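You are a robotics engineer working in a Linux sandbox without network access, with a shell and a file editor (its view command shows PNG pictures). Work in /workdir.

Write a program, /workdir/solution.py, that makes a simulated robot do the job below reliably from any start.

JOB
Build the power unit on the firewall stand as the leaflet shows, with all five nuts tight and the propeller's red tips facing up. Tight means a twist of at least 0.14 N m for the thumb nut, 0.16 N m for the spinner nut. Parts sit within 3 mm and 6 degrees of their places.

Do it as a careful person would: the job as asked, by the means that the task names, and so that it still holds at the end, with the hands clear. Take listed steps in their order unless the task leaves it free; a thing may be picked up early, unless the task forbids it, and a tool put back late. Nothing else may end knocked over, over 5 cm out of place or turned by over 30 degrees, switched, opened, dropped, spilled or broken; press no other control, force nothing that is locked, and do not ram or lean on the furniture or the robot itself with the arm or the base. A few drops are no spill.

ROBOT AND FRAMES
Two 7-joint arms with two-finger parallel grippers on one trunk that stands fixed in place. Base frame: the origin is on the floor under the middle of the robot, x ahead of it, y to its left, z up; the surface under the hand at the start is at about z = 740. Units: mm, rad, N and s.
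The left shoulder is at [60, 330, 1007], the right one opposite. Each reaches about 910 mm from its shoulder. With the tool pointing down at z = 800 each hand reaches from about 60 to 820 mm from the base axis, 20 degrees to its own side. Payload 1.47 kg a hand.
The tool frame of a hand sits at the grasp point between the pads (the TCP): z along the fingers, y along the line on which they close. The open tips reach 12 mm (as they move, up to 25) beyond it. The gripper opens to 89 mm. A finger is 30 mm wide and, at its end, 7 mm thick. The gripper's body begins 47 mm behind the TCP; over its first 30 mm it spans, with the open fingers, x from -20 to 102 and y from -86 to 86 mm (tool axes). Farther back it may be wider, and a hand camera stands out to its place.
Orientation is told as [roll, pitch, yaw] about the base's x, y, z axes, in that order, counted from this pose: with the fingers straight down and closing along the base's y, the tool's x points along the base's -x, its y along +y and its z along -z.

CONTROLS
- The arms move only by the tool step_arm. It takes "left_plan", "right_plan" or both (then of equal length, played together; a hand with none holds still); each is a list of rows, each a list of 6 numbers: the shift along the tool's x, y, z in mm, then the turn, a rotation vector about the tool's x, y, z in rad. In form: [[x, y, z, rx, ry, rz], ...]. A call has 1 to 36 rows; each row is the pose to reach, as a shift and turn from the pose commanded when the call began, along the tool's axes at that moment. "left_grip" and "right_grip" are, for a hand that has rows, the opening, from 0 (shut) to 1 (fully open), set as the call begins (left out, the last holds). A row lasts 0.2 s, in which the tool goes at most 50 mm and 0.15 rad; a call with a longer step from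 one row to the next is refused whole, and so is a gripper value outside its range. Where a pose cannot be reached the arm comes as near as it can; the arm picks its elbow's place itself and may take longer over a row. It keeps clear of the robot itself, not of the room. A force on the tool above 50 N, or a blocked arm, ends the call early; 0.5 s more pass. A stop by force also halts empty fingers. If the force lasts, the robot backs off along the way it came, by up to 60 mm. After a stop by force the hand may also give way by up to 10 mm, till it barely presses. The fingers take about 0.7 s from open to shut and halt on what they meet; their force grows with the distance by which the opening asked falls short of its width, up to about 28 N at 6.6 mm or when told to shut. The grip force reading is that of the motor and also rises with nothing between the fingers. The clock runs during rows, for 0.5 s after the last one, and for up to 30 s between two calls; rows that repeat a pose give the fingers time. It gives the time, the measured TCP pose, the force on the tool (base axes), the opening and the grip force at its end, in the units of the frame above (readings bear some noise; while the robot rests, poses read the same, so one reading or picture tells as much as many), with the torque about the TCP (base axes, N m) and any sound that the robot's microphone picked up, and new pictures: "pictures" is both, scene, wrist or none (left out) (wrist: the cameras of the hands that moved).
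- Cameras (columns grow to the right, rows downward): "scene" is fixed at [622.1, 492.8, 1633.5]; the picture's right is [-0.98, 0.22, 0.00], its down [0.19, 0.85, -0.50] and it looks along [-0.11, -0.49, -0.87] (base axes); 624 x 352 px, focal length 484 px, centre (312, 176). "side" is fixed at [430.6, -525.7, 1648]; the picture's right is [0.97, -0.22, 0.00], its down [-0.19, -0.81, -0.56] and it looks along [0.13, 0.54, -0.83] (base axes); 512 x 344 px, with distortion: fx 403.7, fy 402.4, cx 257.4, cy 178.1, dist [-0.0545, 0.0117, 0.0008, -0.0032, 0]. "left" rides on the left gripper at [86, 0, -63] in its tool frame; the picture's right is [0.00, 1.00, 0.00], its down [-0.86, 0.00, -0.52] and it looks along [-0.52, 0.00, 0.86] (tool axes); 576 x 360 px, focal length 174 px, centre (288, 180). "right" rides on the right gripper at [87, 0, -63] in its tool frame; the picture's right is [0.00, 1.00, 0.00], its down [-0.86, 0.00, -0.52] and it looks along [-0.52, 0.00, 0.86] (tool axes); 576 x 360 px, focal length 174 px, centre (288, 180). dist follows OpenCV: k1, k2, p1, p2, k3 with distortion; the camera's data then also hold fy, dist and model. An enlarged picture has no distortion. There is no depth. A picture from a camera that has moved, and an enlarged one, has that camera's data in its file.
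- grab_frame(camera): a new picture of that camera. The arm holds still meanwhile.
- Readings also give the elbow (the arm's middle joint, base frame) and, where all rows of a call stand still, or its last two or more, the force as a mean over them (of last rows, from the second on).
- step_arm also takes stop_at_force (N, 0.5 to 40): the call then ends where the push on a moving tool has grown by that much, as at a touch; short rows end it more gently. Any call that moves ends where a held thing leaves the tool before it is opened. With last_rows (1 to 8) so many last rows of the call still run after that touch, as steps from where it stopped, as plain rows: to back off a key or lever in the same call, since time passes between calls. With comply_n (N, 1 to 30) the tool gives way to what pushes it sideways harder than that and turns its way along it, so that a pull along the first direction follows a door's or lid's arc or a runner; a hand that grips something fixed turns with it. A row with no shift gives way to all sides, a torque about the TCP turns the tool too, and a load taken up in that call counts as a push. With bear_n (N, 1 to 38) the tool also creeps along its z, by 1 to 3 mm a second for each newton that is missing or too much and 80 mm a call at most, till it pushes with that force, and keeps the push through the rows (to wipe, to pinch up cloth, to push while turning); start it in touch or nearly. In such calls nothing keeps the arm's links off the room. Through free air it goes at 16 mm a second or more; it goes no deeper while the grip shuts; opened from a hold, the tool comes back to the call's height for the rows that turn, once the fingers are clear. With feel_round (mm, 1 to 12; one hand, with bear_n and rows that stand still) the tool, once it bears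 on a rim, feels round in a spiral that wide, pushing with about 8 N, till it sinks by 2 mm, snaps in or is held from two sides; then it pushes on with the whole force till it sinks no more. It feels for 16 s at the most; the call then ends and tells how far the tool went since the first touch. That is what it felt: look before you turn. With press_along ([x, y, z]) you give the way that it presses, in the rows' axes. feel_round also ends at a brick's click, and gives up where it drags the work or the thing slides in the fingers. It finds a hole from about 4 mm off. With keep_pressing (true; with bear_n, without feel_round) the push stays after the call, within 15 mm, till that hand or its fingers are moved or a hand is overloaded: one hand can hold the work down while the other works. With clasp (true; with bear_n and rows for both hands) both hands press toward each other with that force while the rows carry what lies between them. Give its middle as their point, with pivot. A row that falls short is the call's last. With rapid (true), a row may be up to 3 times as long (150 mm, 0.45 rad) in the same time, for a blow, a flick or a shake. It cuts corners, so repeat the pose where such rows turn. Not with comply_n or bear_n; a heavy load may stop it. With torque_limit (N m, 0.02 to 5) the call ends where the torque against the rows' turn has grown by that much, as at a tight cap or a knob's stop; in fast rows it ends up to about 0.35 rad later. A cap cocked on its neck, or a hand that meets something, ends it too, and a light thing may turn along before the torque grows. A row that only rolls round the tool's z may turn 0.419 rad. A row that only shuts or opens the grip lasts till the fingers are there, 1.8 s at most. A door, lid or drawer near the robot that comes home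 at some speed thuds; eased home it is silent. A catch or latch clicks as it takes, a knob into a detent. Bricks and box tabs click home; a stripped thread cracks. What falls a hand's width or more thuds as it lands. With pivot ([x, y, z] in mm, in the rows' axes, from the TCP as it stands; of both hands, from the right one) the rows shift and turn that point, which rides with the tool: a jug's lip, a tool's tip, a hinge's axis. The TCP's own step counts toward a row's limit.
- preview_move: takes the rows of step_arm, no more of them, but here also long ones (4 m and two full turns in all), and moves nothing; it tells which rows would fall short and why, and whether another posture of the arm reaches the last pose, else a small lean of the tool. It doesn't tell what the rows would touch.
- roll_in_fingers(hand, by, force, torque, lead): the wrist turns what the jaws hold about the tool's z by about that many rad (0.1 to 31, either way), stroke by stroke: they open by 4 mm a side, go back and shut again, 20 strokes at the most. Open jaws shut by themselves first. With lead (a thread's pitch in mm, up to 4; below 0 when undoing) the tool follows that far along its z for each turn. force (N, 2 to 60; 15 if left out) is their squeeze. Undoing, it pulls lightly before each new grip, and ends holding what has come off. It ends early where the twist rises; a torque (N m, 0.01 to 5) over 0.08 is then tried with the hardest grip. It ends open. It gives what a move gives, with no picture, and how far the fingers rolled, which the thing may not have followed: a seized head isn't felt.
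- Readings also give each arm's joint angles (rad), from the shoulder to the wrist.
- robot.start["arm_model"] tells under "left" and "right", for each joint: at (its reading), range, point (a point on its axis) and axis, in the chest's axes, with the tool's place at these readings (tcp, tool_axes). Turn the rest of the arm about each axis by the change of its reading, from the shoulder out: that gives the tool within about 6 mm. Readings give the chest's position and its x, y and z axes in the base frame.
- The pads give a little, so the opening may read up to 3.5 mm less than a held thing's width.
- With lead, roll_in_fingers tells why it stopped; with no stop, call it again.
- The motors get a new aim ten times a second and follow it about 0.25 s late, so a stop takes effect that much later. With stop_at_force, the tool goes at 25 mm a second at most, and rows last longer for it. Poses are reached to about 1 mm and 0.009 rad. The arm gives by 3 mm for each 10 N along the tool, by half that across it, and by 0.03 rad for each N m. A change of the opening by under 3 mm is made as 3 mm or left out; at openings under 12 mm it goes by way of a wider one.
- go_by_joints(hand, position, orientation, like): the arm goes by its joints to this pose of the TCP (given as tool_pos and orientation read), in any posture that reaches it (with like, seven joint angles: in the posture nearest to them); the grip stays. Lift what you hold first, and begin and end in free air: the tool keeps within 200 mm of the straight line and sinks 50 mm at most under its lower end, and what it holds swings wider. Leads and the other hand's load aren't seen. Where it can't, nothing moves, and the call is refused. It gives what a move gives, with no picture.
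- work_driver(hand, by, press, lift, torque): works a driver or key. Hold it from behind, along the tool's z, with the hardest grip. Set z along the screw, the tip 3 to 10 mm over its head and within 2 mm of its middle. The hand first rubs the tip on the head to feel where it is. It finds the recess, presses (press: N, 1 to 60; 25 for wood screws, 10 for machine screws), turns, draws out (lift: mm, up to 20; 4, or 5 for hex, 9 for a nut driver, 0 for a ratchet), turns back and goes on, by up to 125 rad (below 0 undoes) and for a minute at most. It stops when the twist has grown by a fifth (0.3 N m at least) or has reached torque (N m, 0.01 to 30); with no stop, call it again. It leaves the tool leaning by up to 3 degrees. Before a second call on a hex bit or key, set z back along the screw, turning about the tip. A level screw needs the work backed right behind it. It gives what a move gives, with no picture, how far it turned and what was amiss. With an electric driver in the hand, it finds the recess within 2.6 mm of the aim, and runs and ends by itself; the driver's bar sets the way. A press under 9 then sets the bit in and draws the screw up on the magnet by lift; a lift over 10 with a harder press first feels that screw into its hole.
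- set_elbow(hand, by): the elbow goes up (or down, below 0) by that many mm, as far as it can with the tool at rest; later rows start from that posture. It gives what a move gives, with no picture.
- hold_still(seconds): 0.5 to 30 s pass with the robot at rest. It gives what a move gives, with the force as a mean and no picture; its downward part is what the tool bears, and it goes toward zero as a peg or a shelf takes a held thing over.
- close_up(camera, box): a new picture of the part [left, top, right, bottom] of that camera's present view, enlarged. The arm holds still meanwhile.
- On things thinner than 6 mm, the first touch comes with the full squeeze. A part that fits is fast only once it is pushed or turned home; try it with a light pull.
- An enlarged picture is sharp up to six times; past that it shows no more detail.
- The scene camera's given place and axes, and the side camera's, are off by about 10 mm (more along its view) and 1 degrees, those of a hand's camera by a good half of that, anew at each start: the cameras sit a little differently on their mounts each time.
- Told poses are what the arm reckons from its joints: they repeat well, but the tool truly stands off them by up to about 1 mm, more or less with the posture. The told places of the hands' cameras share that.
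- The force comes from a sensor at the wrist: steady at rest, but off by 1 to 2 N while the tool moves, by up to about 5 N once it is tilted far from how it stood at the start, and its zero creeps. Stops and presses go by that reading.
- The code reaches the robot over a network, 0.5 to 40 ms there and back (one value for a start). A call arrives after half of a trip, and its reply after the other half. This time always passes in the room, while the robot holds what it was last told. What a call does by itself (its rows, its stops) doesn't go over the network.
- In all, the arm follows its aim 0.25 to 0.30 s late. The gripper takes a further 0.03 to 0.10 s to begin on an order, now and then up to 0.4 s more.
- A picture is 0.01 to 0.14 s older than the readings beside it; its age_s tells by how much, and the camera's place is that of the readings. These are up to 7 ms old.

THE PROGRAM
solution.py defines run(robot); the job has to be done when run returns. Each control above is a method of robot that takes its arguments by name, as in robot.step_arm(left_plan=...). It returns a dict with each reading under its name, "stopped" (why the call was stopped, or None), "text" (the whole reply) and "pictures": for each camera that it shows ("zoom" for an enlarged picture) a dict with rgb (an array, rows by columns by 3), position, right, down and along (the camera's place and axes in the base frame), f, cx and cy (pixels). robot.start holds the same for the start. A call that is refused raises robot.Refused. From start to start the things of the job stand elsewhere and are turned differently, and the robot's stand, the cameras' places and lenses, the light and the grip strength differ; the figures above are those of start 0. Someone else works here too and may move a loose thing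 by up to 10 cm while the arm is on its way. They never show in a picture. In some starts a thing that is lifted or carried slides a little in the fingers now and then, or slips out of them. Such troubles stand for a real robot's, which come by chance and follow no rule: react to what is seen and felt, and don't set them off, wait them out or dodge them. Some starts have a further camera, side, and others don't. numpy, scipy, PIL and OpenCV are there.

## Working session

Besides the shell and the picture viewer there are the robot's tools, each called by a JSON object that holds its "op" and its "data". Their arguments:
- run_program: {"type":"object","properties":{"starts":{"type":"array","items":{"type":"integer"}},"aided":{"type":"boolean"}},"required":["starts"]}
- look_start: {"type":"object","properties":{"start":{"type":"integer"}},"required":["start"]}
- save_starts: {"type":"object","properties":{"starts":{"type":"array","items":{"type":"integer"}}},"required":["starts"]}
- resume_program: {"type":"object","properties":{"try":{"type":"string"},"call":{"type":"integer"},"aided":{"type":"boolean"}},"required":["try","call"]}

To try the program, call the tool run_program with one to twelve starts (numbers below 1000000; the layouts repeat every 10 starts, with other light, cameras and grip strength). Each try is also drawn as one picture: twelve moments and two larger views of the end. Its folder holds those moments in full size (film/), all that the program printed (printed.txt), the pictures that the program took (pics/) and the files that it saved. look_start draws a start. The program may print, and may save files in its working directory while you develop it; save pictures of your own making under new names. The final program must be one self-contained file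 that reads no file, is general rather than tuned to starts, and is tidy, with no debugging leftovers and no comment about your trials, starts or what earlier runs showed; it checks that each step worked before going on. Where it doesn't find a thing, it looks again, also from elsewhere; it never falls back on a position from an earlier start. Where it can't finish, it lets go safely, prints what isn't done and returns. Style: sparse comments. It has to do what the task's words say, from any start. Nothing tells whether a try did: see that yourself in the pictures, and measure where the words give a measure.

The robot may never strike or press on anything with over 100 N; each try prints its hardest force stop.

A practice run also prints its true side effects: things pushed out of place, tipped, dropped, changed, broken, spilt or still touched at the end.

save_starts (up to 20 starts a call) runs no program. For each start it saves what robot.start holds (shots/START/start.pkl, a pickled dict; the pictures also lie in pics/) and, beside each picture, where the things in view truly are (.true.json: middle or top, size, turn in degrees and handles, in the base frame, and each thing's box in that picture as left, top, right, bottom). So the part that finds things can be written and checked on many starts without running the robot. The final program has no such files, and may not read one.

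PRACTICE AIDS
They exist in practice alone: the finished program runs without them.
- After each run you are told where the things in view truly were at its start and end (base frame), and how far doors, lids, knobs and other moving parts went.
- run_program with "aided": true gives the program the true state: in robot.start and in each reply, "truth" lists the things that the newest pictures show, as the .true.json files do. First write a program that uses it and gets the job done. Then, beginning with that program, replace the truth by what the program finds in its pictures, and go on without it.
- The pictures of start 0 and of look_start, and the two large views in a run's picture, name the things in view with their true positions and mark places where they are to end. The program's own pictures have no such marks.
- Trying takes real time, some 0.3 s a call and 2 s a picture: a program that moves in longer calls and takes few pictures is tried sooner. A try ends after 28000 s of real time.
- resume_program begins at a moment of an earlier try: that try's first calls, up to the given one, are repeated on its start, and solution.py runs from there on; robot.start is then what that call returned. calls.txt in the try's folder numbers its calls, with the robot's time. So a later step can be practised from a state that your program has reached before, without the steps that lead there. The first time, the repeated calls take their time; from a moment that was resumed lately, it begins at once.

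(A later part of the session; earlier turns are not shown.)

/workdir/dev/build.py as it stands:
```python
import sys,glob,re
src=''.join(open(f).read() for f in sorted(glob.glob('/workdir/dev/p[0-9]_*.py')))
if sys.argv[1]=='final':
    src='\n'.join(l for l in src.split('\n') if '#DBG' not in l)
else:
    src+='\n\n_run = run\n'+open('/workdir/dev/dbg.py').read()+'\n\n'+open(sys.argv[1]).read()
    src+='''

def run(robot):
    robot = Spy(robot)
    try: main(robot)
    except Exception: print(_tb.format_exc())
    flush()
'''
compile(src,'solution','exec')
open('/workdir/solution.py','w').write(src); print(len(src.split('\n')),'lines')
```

```bash
cd /workdir/dev; cat p8_job.py
```

```text
# ---------------------------------------------------------------- the job

class Seat:
    """Where a part belongs: on a stud or else in the middle, at height z; entry is the top of what it slips over."""

    def __init__(self, kind, z, entry, stud=None, tight=None):
        self.kind, self.z, self.entry, self.stud, self.tight = kind, z, entry, stud, tight

    def __str__(self):
        name = {"nut": "thumb nut", "spinner": "spinner nut"}.get(self.kind, self.kind)
        return name if self.stud is None else f"{name} on stud {self.stud + 1}"


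STUD_ORDER = (0, 3, 1, 2)
SEATS = ([Seat("controller", WALL_Z, WALL_Z + 5)] + [Seat("standoff", WALL_Z, STUD_Z, i) for i in STUD_ORDER]
         + [Seat("motor", MOTOR_Z, STUD_Z)] + [Seat("nut", NUT_Z, STUD_Z, i, 0.14) for i in STUD_ORDER]
         + [Seat("cowl", LIP_Z, SHAFT_Z), Seat("driver", DRIVER_Z, SHAFT_Z), Seat("propeller", PROP_Z, SHAFT_Z),
            Seat("washer", WASHER_Z, SHAFT_Z), Seat("spinner", SPINNER_Z, SHAFT_Z, tight=0.16)])
ATTEMPTS = 8
STROKE_STEP = 0.07
STROKE_GRIPS = (  # lean, and the place along the fingertips that keeps their lower corner next to the nut's axis
    (0.0, 0), (0.0, 7), (0.0, -7), (0.1, -7), (0.2, -8), (0.28, -9), (0.35, -10), (0.5, -11.5), (0.6, -12),
    (0.7, -12.5))
NUT_PLAY = 7.0
BLADE_WIDTH = 25.0


class Job(Handler):
    done = 0

    def seated(self, seat):
        point = self.on_stand(0, 0, seat.z) if seat.stud is None else self.stud(seat.stud, seat.z)
        return Part(seat.kind, point, self.stand[3] + np.pi)

    def wanted(self):
        """The kinds of the parts that may still be loose."""
        return [seat.kind for i, seat in enumerate(SEATS) if i >= (len(self.built) if seat.tight else self.done)]

    def persist(self, what, action, *arguments):
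        """Tries an action again after a mishap, each time with a fresh look round."""
        for attempt in range(ATTEMPTS):
            try:
                if attempt:
                    self.let_go()
                    self.survey(self.wanted(), attempt)
                return action(*arguments)
            except (Failed, self.robot.Refused) as trouble:
                print(f"{what}: {trouble}")
        raise Failed(f"{what} did not work out")

    # ------------------------------------------------------------ fetching

    def plan_fitting(self, part, seat):
        """The best grip that takes an upright part to its seat, with the hand's yaw there, or None."""
        goal, solids, way_out = self.seated(seat), self.solids(part), self.way_out(part)
        best, plan = -np.inf, None
        for hand, lean in itertools.product(self.hands, LEANS):
            eases = {}
            for grip in carrying_grips(hand, part, lean):
                yaws = ALL_YAWS
                if part.kind in SYMMETRY:
                    yaws = goal.yaw - grip.turn(lean) + np.arange(0, 6.28, SYMMETRY[part.kind])
                keys = [round(wrap(yaw) / 0.05) for yaw in yaws]
                for key, yaw in zip(keys, yaws):
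                    if key not in eases:
                        eases[key] = self.ease(hand, grip.pose(goal.foot, yaw, lean), (seat.entry + 13 - seat.z) * UP,
                                               grip.loose, solids)
                places = [(eases[key], yaw) for key, yaw in zip(keys, yaws) if eases[key] is not None]
                if places and max(places)[0] + 14 - 3 * lean > best:
                    score = self.ease_of_taking(grip, solids, way_out)
                    if score is not None and score + max(places)[0] > best:
                        best, plan = score + max(places)[0], (grip, max(places)[1])
        return plan

    def plan_clearing(self, part):
        """A grip and a pose that take a neighbour away from a part; the propeller only if no other can go."""
        def gap(other):
            return min(solid.distance(part.middle[None])[0] for solid in other.solids())

        others = [other for other in self.parts if other is not part and gap(other) < 110]
        others.sort(key=lambda other: (other.kind == "propeller", gap(other)))
        return next(filter(None, map(self.plan_relay, others)), None)

    def detour(self, part, seat):
        """A grip and a pose that bring a part nearer to being fitted: stood up, set elsewhere or given room."""
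        if part.lying:
            plan = self.plan_righting(part) or self.plan_relay(part, self.plan_righting)
        else:
            plan = self.plan_relay(part, lambda moved: self.plan_fitting(moved, seat))
        return plan or self.plan_clearing(part)

    def fetch(self, seat):
        """Picks up a part for a seat; gives the grip and the hand's yaw at the seat."""
        for _ in range(8):
            parts = sorted((part for part in self.parts if part.kind == seat.kind),
                           key=lambda part: apart(part.foot, self.seated(seat).foot))
            if not parts:
                raise Failed("it was not found")
            plan = next(filter(None, (self.plan_fitting(part, seat) for part in parts if not part.lying)), None)
            if not plan:
                detour = next(filter(None, (self.detour(part, seat) for part in parts)), None)
                if not detour:
                    break
                self.carry(*detour)
            elif self.take(plan[0]):
                return plan
        raise Failed("no hand can get to it")

    def is_shut_in(self, part):
        """Whether the growing unit will be in the way of every ordinary grip on a loose part."""
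        last = max(i for i, seat in enumerate(SEATS) if seat.kind == part.kind)
        solids = self.solids(part) + [solid for seat in SEATS[:last] for solid in self.seated(seat).solids()]
        grips = (grip for lean in LEANS for hand in self.hands for grip in carrying_grips(hand, part, lean))
        way_out = self.way_out(part)
        return all(self.ease_of_taking(grip, solids, way_out) is None for grip in grips)

    def make_room(self):
        for _ in range(6):
            parts = (part for part in self.parts if apart(part.middle, self.stand) < 220 and self.is_shut_in(part))
            plan = next(filter(None, (self.plan_relay(part) or self.plan_clearing(part) for part in parts)), None)
            if not plan:
                return
            say("make room", plan[0].part.kind, plan[0].part.foot)  #DBG
            self.carry(*plan)

    # ------------------------------------------------------------ fitting

    def inspect(self, grip):
        """Measures how the part sits in the fingers."""
        hand, part = grip.hand, grip.part
        grip.follow(hand.pose)
        share = part.locate_held(hand.look(part.middle, part.frame), hand.pose[3])
        if part.kind == "spinner" and share < 0.42:
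            raise Failed("it does not hang upright in the fingers")
        if part.kind == "propeller":
            part.follow_blades(hand.look())
        before = grip.foot  #DBG
        grip.record(hand.pose)
        say("held", part.kind, grip.foot - before, np.degrees(part.tilt), part.share, true_error(part))  #DBG

    def insert(self, grip, seat, yaw):
        """Lines the part up over its seat and lowers it; tells whether it went in."""
        hand, goal = grip.hand, self.seated(seat)
        self.inspect(grip)
        lean = grip.upright_lean()
        if seat.kind in SYMMETRY:
            yaw += wrap(goal.yaw - grip.turn(lean) - yaw, SYMMETRY[seat.kind])
        pose = grip.pose(at_height(goal.foot, seat.entry + 4), yaw, lean)
        hand.move(pose)
        if apart(hand.tcp, pose) > 0.35:
            hand.move(pose)
        inside = min(seat.entry - 3, WALL_Z - 3 if seat.kind == "cowl" else np.inf)
        for _ in range(3):
            hand.shift((seat.z - 0.5 - grip.foot_height()) * UP, pace=2, stop_at_force=4 if seat.tight else 7)
            self.check(grip)
            say("  down", hand.tcp[:2] - pose[:2], hand.force, grip.foot_height() - seat.z, bool(hand.stopped))  #DBG
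            if grip.foot_height() < (inside if seat.tight else seat.z + 2):
                return True
            hand.play([hand.pose] * 3, bear_n=8, feel_round=3, press_along=(hand.axes.T @ -UP).tolist())
            self.check(grip)
            say("  feel", hand.tcp[:2] - pose[:2], hand.force, grip.foot_height() - seat.z, (hand.stopped or "")[30:110])  #DBG
            if grip.foot_height() > inside:
                break
        return grip.foot_height() < inside

    def find_askew(self, hand, seat):
        """None if the part shows on its seat, from where the hand is or from higher up; else the part as it sits."""
        askew = []
        for height in (None, 170, 230):
            goal, part = self.seated(seat), self.seated(seat)
            if height:
                self.travel(hand, self.vantage(hand, goal.middle, height, (height - 200) / 50), FULL_OPEN)
            score, _ = self.sight(hand, part, 4)
            say("sits", seat.kind, part.foot - goal.foot, np.degrees(wrap(part.yaw - goal.yaw)), score, true_error(goal))  #DBG
            if score > 0.4 and apart(part.foot, goal.foot) < 2.5 and abs(wrap(part.yaw - goal.yaw)) < 0.08:
                return None
            askew += [part] * int(score > 0.5)
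        if len(askew) < 2:
            raise Failed("it does not show on its seat")
        return askew[-1]

    def put_on(self, seat):
        """Takes a part to its seat and lets go of it there; gives the hand."""
        grip, yaw = self.fetch(seat)
        above = at_height(self.seated(seat).foot, seat.entry + 13)
        self.travel(grip.hand, grip.pose(above, yaw, grip.upright_lean()), load=grip.load())
        for _ in range(3):
            self.check(grip)
            went_on = self.insert(grip, seat, yaw)
            past_thread = seat.kind == "nut" and grip.foot_height() < seat.z + 2.3
            if went_on and not past_thread:
                self.release(grip)
                self.built.append(self.seated(seat))
                return grip.hand
            grip.hand.shift((above[2] - grip.foot_height()) * UP, pace=10)
            if past_thread:
                self.turn_over(grip)
                raise Failed("it did not catch the thread, and has been turned over")
        raise Failed("it would not go on")

    def fit(self, seat):
        for _ in range(3):
            hand = self.put_on(seat)
            askew = None if seat.tight else self.find_askew(hand, seat)
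            if askew is None:
                return
            self.built.pop()
            self.parts.append(askew)
        raise Failed("it stays askew")

    def sight_propeller(self):
        """The mounted propeller, and how far it shows turned from its place."""
        hand = min(self.hands, key=lambda hand: apart(hand.tcp, self.stand))
        propeller = next(part for part in self.built if part.kind == "propeller")
        self.use(hand)
        self.travel(hand, self.vantage(hand, propeller.middle, 230), FULL_OPEN)
        propeller.follow_blades(hand.look(), np.pi / 2)
        say("propeller", np.degrees(wrap(propeller.yaw - self.stand[3], np.pi)), true_pose(propeller))  #DBG
        return propeller, wrap(propeller.yaw - self.stand[3], np.pi)

    def align_propeller(self):
        """If the propeller has been pushed round, draws it back by narrowing the fingers round a blade."""
        for _ in range(12):
            propeller, error = self.sight_propeller()
            if abs(error) < 0.06:
                return
            yaws = propeller.yaw - np.clip(error, -0.2, 0.2) + np.array([0, np.pi])
            grips = self.feasible(propeller, [
                grip for hand, blade, yaw, lean in itertools.product(self.hands, yaws, yaws, LEANS)
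                for grip in pinch(hand, propeller, yaw, lean, FULL_OPEN - 12, propeller.foot + 105 * heading(blade),
                                  PROP_Z - 4, 0)])
            if not grips:
                break
            grip, hand = grips[0], grips[0].hand
            self.use(hand)
            self.travel(hand, lifted(grip.start, grip.way_in), FULL_OPEN)
            hand.move(grip.start, **GENTLY)
            say("blade", hand.name, grip.start, hand.stopped)  #DBG
            if not hand.stopped:
                hand.grip(BLADE_WIDTH)
                say("blade", hand.opening, hand.force)  #DBG
                hand.grip(FULL_OPEN)
            hand.move(lifted(grip.start, grip.way_in), pace=15)
        raise Failed("the propeller stays turned")

    # ------------------------------------------------------------ screwing

    def plan_stroke(self):
        """The hand with the best room for a clockwise sweep round the last nut, and its poses, taken from the nut.

        A sweep should span an eighth of a turn, the step at which the knurl settles between the fingers.
        """
        nut, best, plan = self.built[-1], 0.0, None
        solids, shape = self.solids(nut), hand_shape(2 * nut.radius + NUT_PLAY)
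        low = nut.foot[2] + (1.6 if nut.kind == "nut" else 4)
        for hand, (lean, along) in itertools.product(self.hands, STROKE_GRIPS):
            poses = [pinch(hand, nut, yaw, lean, 2 * nut.radius, nut.foot, low, along)[0].start
                     for yaw in hand.outward(nut.foot) + np.arange(2.8, -2.8, -STROKE_STEP)]
            rooms, joints = [], None
            for pose in poses:
                joints = hand.solve(lifted(pose, 3 * UP), joints)
                slack, clear = (0, 0) if joints is None else self.room(hand, joints, shape, solids)
                rooms.append(min(slack / 2, clear, 4.4) + 0.001 * min(slack, 2 * clear + 40))
            for first in range(len(poses) - 9):
                trust = (1 - 0.3 * lean - 0.005 * abs(along)) * 0.7 ** self.repeats(hand, poses[first])
                for count in range(9, min(32, len(poses) - first + 1), 2):
                    room = min(rooms[first:first + count])
                    merit = trust * count / (count + 9) * max(room - 1, 0) ** 0.5 * (1 if count > 12 else 0.5)
                    if merit > best:
                        best, plan = merit, (hand, [lifted(pose, -nut.foot) for pose in poses[first:first + count]])
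                        self.why = lean, along, count, room  #DBG
        if plan is None:
            raise Failed("there is no room to turn it")
        return plan

    def unclasp(self, hand):
        """Opens the fingers round the last nut; gives the shift of the hand that would ease the nut's pull on them."""
        force = hand.force
        hand.grip(2 * self.built[-1].radius + NUT_PLAY)
        return 0.08 * hand.axes[:, 1] * ((force - hand.force) @ hand.axes[:, 1])

    def stroke(self, hand, poses, limit, slow=False):
        """Shuts the fingers on the nut, turns till the twist is at limit, opens them and turns back.

        Gives the angle turned, whether the limit was met, and the shift that would centre the hand better.
        """
        hand.play(poses[::1 if slow else 2] + poses[-1:], 0.0, loaded=True, torque_limit=limit)
        stopped, spread = hand.stopped or "", hand.opening - 2 * self.built[-1].radius
        angle = wrap(poses[0][3] - hand.pose[3])
        shift = self.unclasp(hand)
        log("  st", angle, limit, shift / 0.08, spread, hand.tcp - poses[min(max(round(angle / STROKE_STEP), 0), len(poses) - 1)][:3], hand.joints[2], stopped[:70])  #DBG
        if stopped and "torque" not in stopped:
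            raise Failed("the hand was held up")
        if not -4.5 < spread < (10 if stopped else 2.5):
            raise Failed("the fingers came off it")
        hand.play(poses[max(round(angle / STROKE_STEP) - 1, 0)::-2] + poses[:1] * 2, loaded=True)
        return angle, bool(stopped) and spread < 2.5, shift

    def tighten(self, hand, sweep, axis, twist):
        """Turns a nut till it keeps resisting with more than twist, then as far as the fingers can."""
        centre, turns, resisted = axis, 0.0, []
        while sum(resisted[-5:]) < 3:
            if turns > 13:
                raise Failed("it does not get tight")
            slow = any(resisted) or turns > 8
            poses = [lifted(pose, axis) for pose in sweep[:15 if slow else None]]
            angle, met, shift = self.stroke(hand, poses, twist + (0.05 if turns < 9 else 0.01), slow)
            turns += angle / (2 * np.pi)
            resisted.append(met)
            axis = centre + np.clip(axis + shift * (not met) - centre, -2, 2)
        note_tight(self, hand, turns, axis)  #DBG
        with contextlib.suppress(Failed):
            for first in (0, 2):
                self.stroke(hand, [lifted(pose, axis) for pose in sweep[first:first + 15]], 0.5)
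        return axis  #DBG

    def screw(self, seat):
        hand, sweep = self.plan_stroke()
        self.use(hand)
        nut = self.built[-1]
        start = lifted(sweep[0], nut.foot)
        self.remember(hand, start)
        say("stroke", hand.name, start, self.why)  #DBG
        self.travel(hand, lifted(start, 25 * UP), 2 * nut.radius + NUT_PLAY)
        try:
            hand.move(start, pace=4, stop_at_force=6)
            if hand.tcp[2] > start[2] + 2:
                raise Failed("the fingers met something")
            hand.move(start)
            hand.grip(0.0)
            found = hand.opening > 2 * nut.radius - 4.5
            axis = nut.foot + self.unclasp(hand)
            if not found:
                self.built.pop()
                raise Failed("it is not on its thread")
            axis = (  #DBG
            self.tighten(hand, sweep, axis, seat.tight)
            ); probe(self, hand, sweep, axis, seat)  #DBG
        finally:
            hand.shift(25 * UP)

    # ------------------------------------------------------------ all steps

    def mount(self, seat):
        """Fits a part, unless an earlier attempt has left it on its seat, and tightens it."""
        if not seat.tight and sum(part.kind == seat.kind for part in self.parts) == self.wanted().count(seat.kind):
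            del self.built[self.done:]
        if len(self.built) == self.done:
            self.fit(seat)
        if seat.kind == "spinner":
            self.align_propeller()
        if seat.tight:
            self.screw(seat)
        if seat.kind == "spinner" and abs(self.sight_propeller()[1]) > 0.09:
            raise Failed("the propeller has turned with it")
        self.done += 1

    def build(self):
        self.find_stand()
        for hand in self.hands[::-1]:
            self.learn_camera(hand)
        self.survey(self.wanted())
        self.persist("making room", self.make_room)
        for seat in SEATS:
            self.persist(seat, self.mount, seat)

    def withdraw(self):
        with contextlib.suppress(Failed, self.robot.Refused):
            self.let_go()
        for hand in self.hands:
            try:
                self.park(hand)
            except (Failed, self.robot.Refused) as trouble:
                print(f"The {hand.name} hand is not parked, as {trouble}.")


def run(robot):
    job = Job(robot)
    try:
        job.build()
        print("The power unit is built and all five nuts are tight.")
    except (Failed, robot.Refused) as trouble:
        print(f"Stopped, as {trouble}. Not done: {', '.join(str(seat) for seat in SEATS[job.done:])}.")
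    if job.stand is not None:
        job.withdraw()
```

```bash
cd /workdir/dev; export OMP_NUM_THREADS=1 OPENBLAS_NUM_THREADS=1; (python3 t_fake.py 0 6 > /tmp/fa.txt 2>&1 &  python3 t_fake.py 7 9 > /tmp/fb.txt 2>&1; wait); cut -c1-400 /tmp/fa.txt | tail -20; cut -c1-400 /tmp/fb.txt | tail -20; python3 build.py final; cp ../solution.py sol028.py; mkdir -p bak028; cp p?_*.py bak028/
```

```text
LAYOUT 0 (690, 0)
  controller right [536. 207. 771.] [-64.  11.];  standoff left [475. 167. 777.] [120.  11.];  standoff right [ 590. -212.  777.] [190.  11.];  standoff left [431. -51. 775.] [130.   0.];  standoff right [ 447. -150.  775.] [200.   0.];  motor right [ 743. -181.  791.] [190.  11.];  nut left [ 444. -111.  769.] [130.  11.]; < stroke left [727.36  46.56 854.38   2.46   0.7 ] (0.7, -12.5, 15, np.flo
time 47

LAYOUT 6 (740, 0)
  controller left [578. 210. 771.] [-32.  11.];  standoff left [650. 118. 779.] [200.  29.];  standoff right [ 624. -215.  779.] [230.  29.];  standoff left [486.  67. 777.] [130.  11.];  standoff right [429.  98. 777.] [230.  11.];  motor right [ 787. -154.  792.] [200.  20.];  nut left [556. -48. 779.] [110.  29.]; < stroke left [776.99  46.06 854.38   2.55   0.7 ] (0.7, -12.5, 13, np.float64(4.
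time 40

LAYOUT 7 (690, -50)
  controller left [568. 131. 771.] [-261.   11.];  standoff left [537. -51. 787.] [170.  20.];  standoff right [480. 136. 777.] [230.  11.];  standoff left [423.  54. 775.] [140.   0.];  standoff right [512. 260. 777.] [230.  11.];  motor right [ 716. -215.  791.] [180.  11.];  nut right [ 602. -210.  769.] [190.  11.]; < stroke right [732.91  -5.9  853.77  -1.85   0.28] (0.28, -9, 17, np.float64(
time 47

LAYOUT 9 (690, -150)
  controller right [520.  15. 768.] [-81.   0.];  standoff right [ 640. -271.  777.] [190.  11.];  standoff right [ 612. -356.  777.] [180.  11.];  standoff right [ 441. -165.  775.] [200.   0.];  standoff right [ 388. -254.  775.] [190.   0.];  motor right [ 729. -325.  789.] [190.   0.];  nut right [592.  92. 769.] [220.  11.]; < stroke right [ 732.07 -103.12  851.97   -1.49    0.1 ] (0.1, -7, 2
time 37
1872 lines
```

```bash
cd /workdir/dev; grep -n "built and\|Stopped\|Traceback\|Error" /tmp/fa.txt /tmp/fb.txt | sed 's/.*\(The power unit.*\|Stopped.*\|Traceback.*\)/\1/' | cut -c1-300; tail -c 300 /tmp/fa.txt; tail -c 300 /tmp/fb.txt; diff ../solution.py sol028.py && echo same
```

```text
The power unit is built and all five nuts are tight.
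The power unit is built and all five nuts are tight.
The power unit is built and all five nuts are tight.
The power unit is built and all five nuts are tight.
30. -35. 770.] [220. -20.]; < set down spinner [412.79 -28.74 767.62   2.79   1.1 ] None >  spinner left [421. -32. 771.] [90. 20.]; < stroke left [738.43  -0.91 932.98   3.67   0.5 ] (0.5, -11.5, 29, np.float64(4.409891346655924)) >[451] The power unit is built and all five nuts are tight.
time 40
1.  770.] [125. -20.]; < set down spinner [398.18 -23.03 767.61   4.89   1.1 ] None >  spinner right [397. -14. 767.] [220.   0.]; < stroke right [ 690.   -150.    928.83   -0.2     0.  ] (0.0, 0, 31, np.float64(4.441214414750256)) >[418] The power unit is built and all five nuts are tight.
time 37
same
```

{"op": "run_program", "data": {"starts": [126,127,128,129]}}

```text
start 126: the program ran to its end; ended at 1688 s after 911 calls; force stops 0; side effects: none; picture: runs/028_start126/film.png
truly, at the start (base frame, mm): speed controller middle [574.0, 212.0, 747.0], turned 58.0 degrees; standoff middle [485.0, 68.0, 752.0], turned 161.0 degrees; standoff middle [428.0, 97.0, 752.0], turned 58.0 degrees; standoff middle [627.0, -212.0, 752.0], turned 78.0 degrees; standoff middle [654.0, 119.0, 752.0], turned -26.0 degrees; outrunner motor middle [794.0, -151.0, 786.0], turned 4.0 degrees; round cowl middle [734.0, 241.0, 784.0], turned 107.0 degrees; propeller driver middle [519.0, -158.0, 745.0], turned -7.0 degrees; wooden propeller middle [661.0, -285.0, 768.0], turned -92.0 degrees; propeller washer middle [551.0, -96.0, 758.0], turned -90.0 degrees; thumb nut middle [556.0, -49.0, 754.0], turned 36.0 degrees; thumb nut middle [494.0, -37.0, 746.0], turned 2.0 degrees; thumb nut middle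 [431.0, 33.0, 746.0], turned -154.0 degrees; thumb nut middle [424.0, -106.0, 746.0], turned -99.0 degrees; spinner nut middle [694.0, -191.0, 752.0], turned 19.0 degrees; peg board middle [575.0, 0.0, 749.0], turned -90.0 degrees
truly, at the end (base frame, mm): speed controller middle [740.0, 0.0, 803.0], turned -89.0 degrees; standoff middle [697.0, 42.0, 808.0], turned -178.0 degrees; standoff middle [698.0, -43.0, 808.0], turned 31.0 degrees; standoff middle [783.0, -43.0, 808.0], turned 44.0 degrees; standoff middle [783.0, 42.0, 808.0], turned -66.0 degrees; outrunner motor middle [741.0, 0.0, 867.0], turned 0.0 degrees; round cowl middle [739.0, 0.0, 832.0], turned 107.0 degrees; propeller driver middle [740.0, 0.0, 879.0], turned 15.0 degrees; wooden propeller middle [740.0, 0.0, 890.0], turned -90.0 degrees; propeller washer middle [741.0, -1.0, 898.0], turned -90.0 degrees; thumb nut middle [782.0, 42.0, 830.0], turned 11.0 degrees; thumb nut middle [782.0, -42.0, 834.0], turned 142.0 degrees; thumb nut middle [698.0, 42.0, 830.0], turned -150.0 degrees; thumb nut middle [698.0, -42.0, 830.0], turned -160.0 degrees; spinner nut middle [741.0, 0.0, 919.0], turned -8.0 degrees; main wheel middle [565.0, -361.0, 771.0], turned -90.0 degrees
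spinner nut: it slipped out of the fingers
The power unit is built and all five nuts are tight.

start 127: the program ran to its end; ended at 1840 s after 978 calls; force stops 0; side effects: none; picture: runs/028_start127/film.png
truly, at the start (base frame, mm): speed controller middle [569.0, 127.0, 747.0], turned -171.0 degrees; standoff middle [511.0, 259.0, 752.0], turned 150.0 degrees; standoff middle [479.0, 135.0, 752.0], turned -65.0 degrees; standoff middle [423.0, 54.0, 752.0], turned -33.0 degrees; standoff middle [537.0, -51.0, 760.0], turned 27.0 degrees; outrunner motor middle [720.0, -215.0, 786.0], turned -27.0 degrees; round cowl middle [704.0, 217.0, 784.0], turned 90.0 degrees; propeller driver middle [714.0, 102.0, 745.0], turned 113.0 degrees; wooden propeller middle [632.0, -324.0, 768.0], turned -89.0 degrees; propeller washer middle [501.0, -128.0, 758.0], turned -93.0 degrees; thumb nut middle [589.0, 206.0, 746.0], turned -1.0 degrees; thumb nut middle [510.0, 97.0, 749.0], turned -1.0 degrees; thumb nut middle [601.0, -210.0, 746.0], turned -22.0 degrees; thumb nut middle [372.0, -7.0, 746.0], turned -63.0 degrees; spinner nut middle [523.0, -248.0, 752.0], turned 178.0 degrees; peg board middle [530.0, -33.0, 749.0], turned -93.0 degrees
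truly, at the end (base frame, mm): speed controller middle [689.0, -50.0, 803.0], turned -90.0 degrees; standoff middle [648.0, -92.0, 808.0], turned 122.0 degrees; standoff middle [732.0, -92.0, 808.0], turned -90.0 degrees; standoff middle [648.0, -7.0, 808.0], turned -23.0 degrees; standoff middle [733.0, -7.0, 808.0], turned 7.0 degrees; outrunner motor middle [690.0, -50.0, 867.0], turned 0.0 degrees; round cowl middle [690.0, -48.0, 832.0], turned 70.0 degrees; propeller driver middle [690.0, -50.0, 879.0], turned 103.0 degrees; wooden propeller middle [690.0, -50.0, 890.0], turned -90.0 degrees; propeller washer middle [690.0, -50.0, 898.0], turned -118.0 degrees; thumb nut middle [732.0, -92.0, 830.0], turned -65.0 degrees; thumb nut middle [648.0, -92.0, 830.0], turned -81.0 degrees; thumb nut middle [732.0, -7.0, 830.0], turned -3.0 degrees; thumb nut middle [648.0, -7.0, 830.0], turned -84.0 degrees; spinner nut middle [690.0, -50.0, 919.0], turned 104.0 degrees; main wheel middle [515.0, -411.0, 771.0], turned -90.0 degrees
spinner nut: it is no longer where it was seen
The power unit is built and all five nuts are tight.

start 128: the program ran to its end; ended at 1777 s after 891 calls; force stops 0; side effects: none; picture: runs/028_start128/film.png
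truly, at the start (base frame, mm): speed controller middle [538.0, 130.0, 747.0], turned -14.0 degrees; standoff middle [449.0, 34.0, 752.0], turned -131.0 degrees; standoff middle [588.0, 76.0, 752.0], turned 92.0 degrees; standoff middle [521.0, 2.0, 760.0], turned -81.0 degrees; standoff middle [412.0, 108.0, 752.0], turned 40.0 degrees; outrunner motor middle [692.0, -228.0, 786.0], turned -86.0 degrees; round cowl middle [696.0, 141.0, 784.0], turned -91.0 degrees; propeller driver middle [723.0, -380.0, 745.0], turned 80.0 degrees; wooden propeller middle [636.0, -351.0, 768.0], turned -89.0 degrees; propeller washer middle [501.0, -146.0, 758.0], turned -90.0 degrees; thumb nut middle [591.0, -195.0, 746.0], turned -13.0 degrees; thumb nut middle [505.0, 223.0, 746.0], turned 101.0 degrees; thumb nut middle [427.0, -22.0, 746.0], turned 38.0 degrees; thumb nut middle [415.0, -189.0, 746.0], turned 17.0 degrees; spinner nut middle [545.0, -252.0, 752.0], turned -77.0 degrees; peg board middle [525.0, -50.0, 749.0], turned -90.0 degrees
truly, at the end (base frame, mm): speed controller middle [689.0, -51.0, 803.0], turned -90.0 degrees; standoff middle [647.0, -7.0, 808.0], turned -121.0 degrees; standoff middle [732.0, -7.0, 808.0], turned 84.0 degrees; standoff middle [732.0, -93.0, 808.0], turned -100.0 degrees; standoff middle [648.0, -93.0, 808.0], turned 9.0 degrees; outrunner motor middle [690.0, -50.0, 867.0], turned -90.0 degrees; round cowl middle [690.0, -49.0, 832.0], turned -101.0 degrees; propeller driver middle [691.0, -50.0, 879.0], turned 42.0 degrees; wooden propeller middle [691.0, -50.0, 890.0], turned -90.0 degrees; propeller washer middle [690.0, -50.0, 898.0], turned -89.0 degrees; thumb nut middle [732.0, -7.0, 830.0], turned -9.0 degrees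; thumb nut middle [648.0, -7.0, 830.0], turned 46.0 degrees; thumb nut middle [732.0, -92.0, 830.0], turned -34.0 degrees; thumb nut middle [648.0, -92.0, 830.0], turned 10.0 degrees; spinner nut middle [690.0, -50.0, 919.0], turned -175.0 degrees; main wheel middle [515.0, -411.0, 771.0], turned -90.0 degrees
The power unit is built and all five nuts are tight.

start 129: the program ran to its end; ended at 1639 s after 797 calls; force stops 0; side effects: none; picture: runs/028_start129/film.png
truly, at the start (base frame, mm): speed controller middle [520.0, 15.0, 747.0], turned 9.0 degrees; standoff middle [388.0, -254.0, 752.0], turned -168.0 degrees; standoff middle [441.0, -165.0, 752.0], turned 116.0 degrees; standoff middle [639.0, -271.0, 752.0], turned 20.0 degrees; standoff middle [611.0, -356.0, 752.0], turned -180.0 degrees; outrunner motor middle [729.0, -325.0, 786.0], turned -89.0 degrees; round cowl middle [726.0, 41.0, 784.0], turned -89.0 degrees; propeller driver middle [713.0, -484.0, 745.0], turned -46.0 degrees; wooden propeller middle [628.0, -430.0, 768.0], turned -89.0 degrees; propeller washer middle [501.0, -246.0, 758.0], turned -90.0 degrees; thumb nut middle [591.0, 91.0, 746.0], turned 164.0 degrees; thumb nut middle [475.0, 80.0, 746.0], turned 57.0 degrees; thumb nut middle [488.0, -104.0, 754.0], turned -163.0 degrees; thumb nut middle [513.0, -331.0, 746.0], turned -54.0 degrees; spinner nut middle [430.0, -338.0, 752.0], turned -84.0 degrees; peg board middle [525.0, -150.0, 749.0], turned -90.0 degrees
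truly, at the end (base frame, mm): speed controller middle [691.0, -149.0, 803.0], turned -90.0 degrees; standoff middle [648.0, -192.0, 808.0], turned -167.0 degrees; standoff middle [648.0, -107.0, 808.0], turned 106.0 degrees; standoff middle [733.0, -107.0, 808.0], turned 30.0 degrees; standoff middle [733.0, -192.0, 808.0], turned -170.0 degrees; outrunner motor middle [691.0, -150.0, 867.0], turned -90.0 degrees; round cowl middle [689.0, -150.0, 832.0], turned -99.0 degrees; propeller driver middle [691.0, -150.0, 879.0], turned 14.0 degrees; wooden propeller middle [690.0, -150.0, 890.0], turned -90.0 degrees; propeller washer middle [691.0, -150.0, 898.0], turned -100.0 degrees; thumb nut middle [732.0, -107.0, 830.0], turned 146.0 degrees; thumb nut middle [648.0, -107.0, 830.0], turned -37.0 degrees; thumb nut middle [732.0, -192.0, 830.0], turned 98.0 degrees; thumb nut middle [648.0, -192.0, 830.0], turned -34.0 degrees; spinner nut middle [691.0, -150.0, 919.0], turned -91.0 degrees; main wheel middle [515.0, -511.0, 771.0], turned -90.0 degrees
The power unit is built and all five nuts are tight.
```

```bash
cd /workdir/runs/028_start126; ls; cat printed.txt; wc -l calls.txt; sed -n 1,12p calls.txt | cut -c1-250; ls pics | wc -l; ls film
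```

```text
calls.txt
film
film.png
pics
printed.txt
solution.py
spinner nut: it slipped out of the fingers
The power unit is built and all five nuts are tight.
910 calls.txt
1 0.1 s grab_frame
2 3.9 s go_by_joints
3 4.9 s step_arm
4 7.0 s go_by_joints
5 7.9 s step_arm
6 8.0 s close_up
7 10.2 s go_by_joints
8 11.2 s step_arm
9 11.2 s close_up
10 13.8 s go_by_joints
11 14.8 s step_arm
12 14.8 s close_up
228
00_0s.png
01_55s.png
02_123s.png
03_195s.png
04_274s.png
05_423s.png
06_584s.png
07_846s.png
08_993s.png
09_1226s.png
10_1433s.png
11_1688s.png
```

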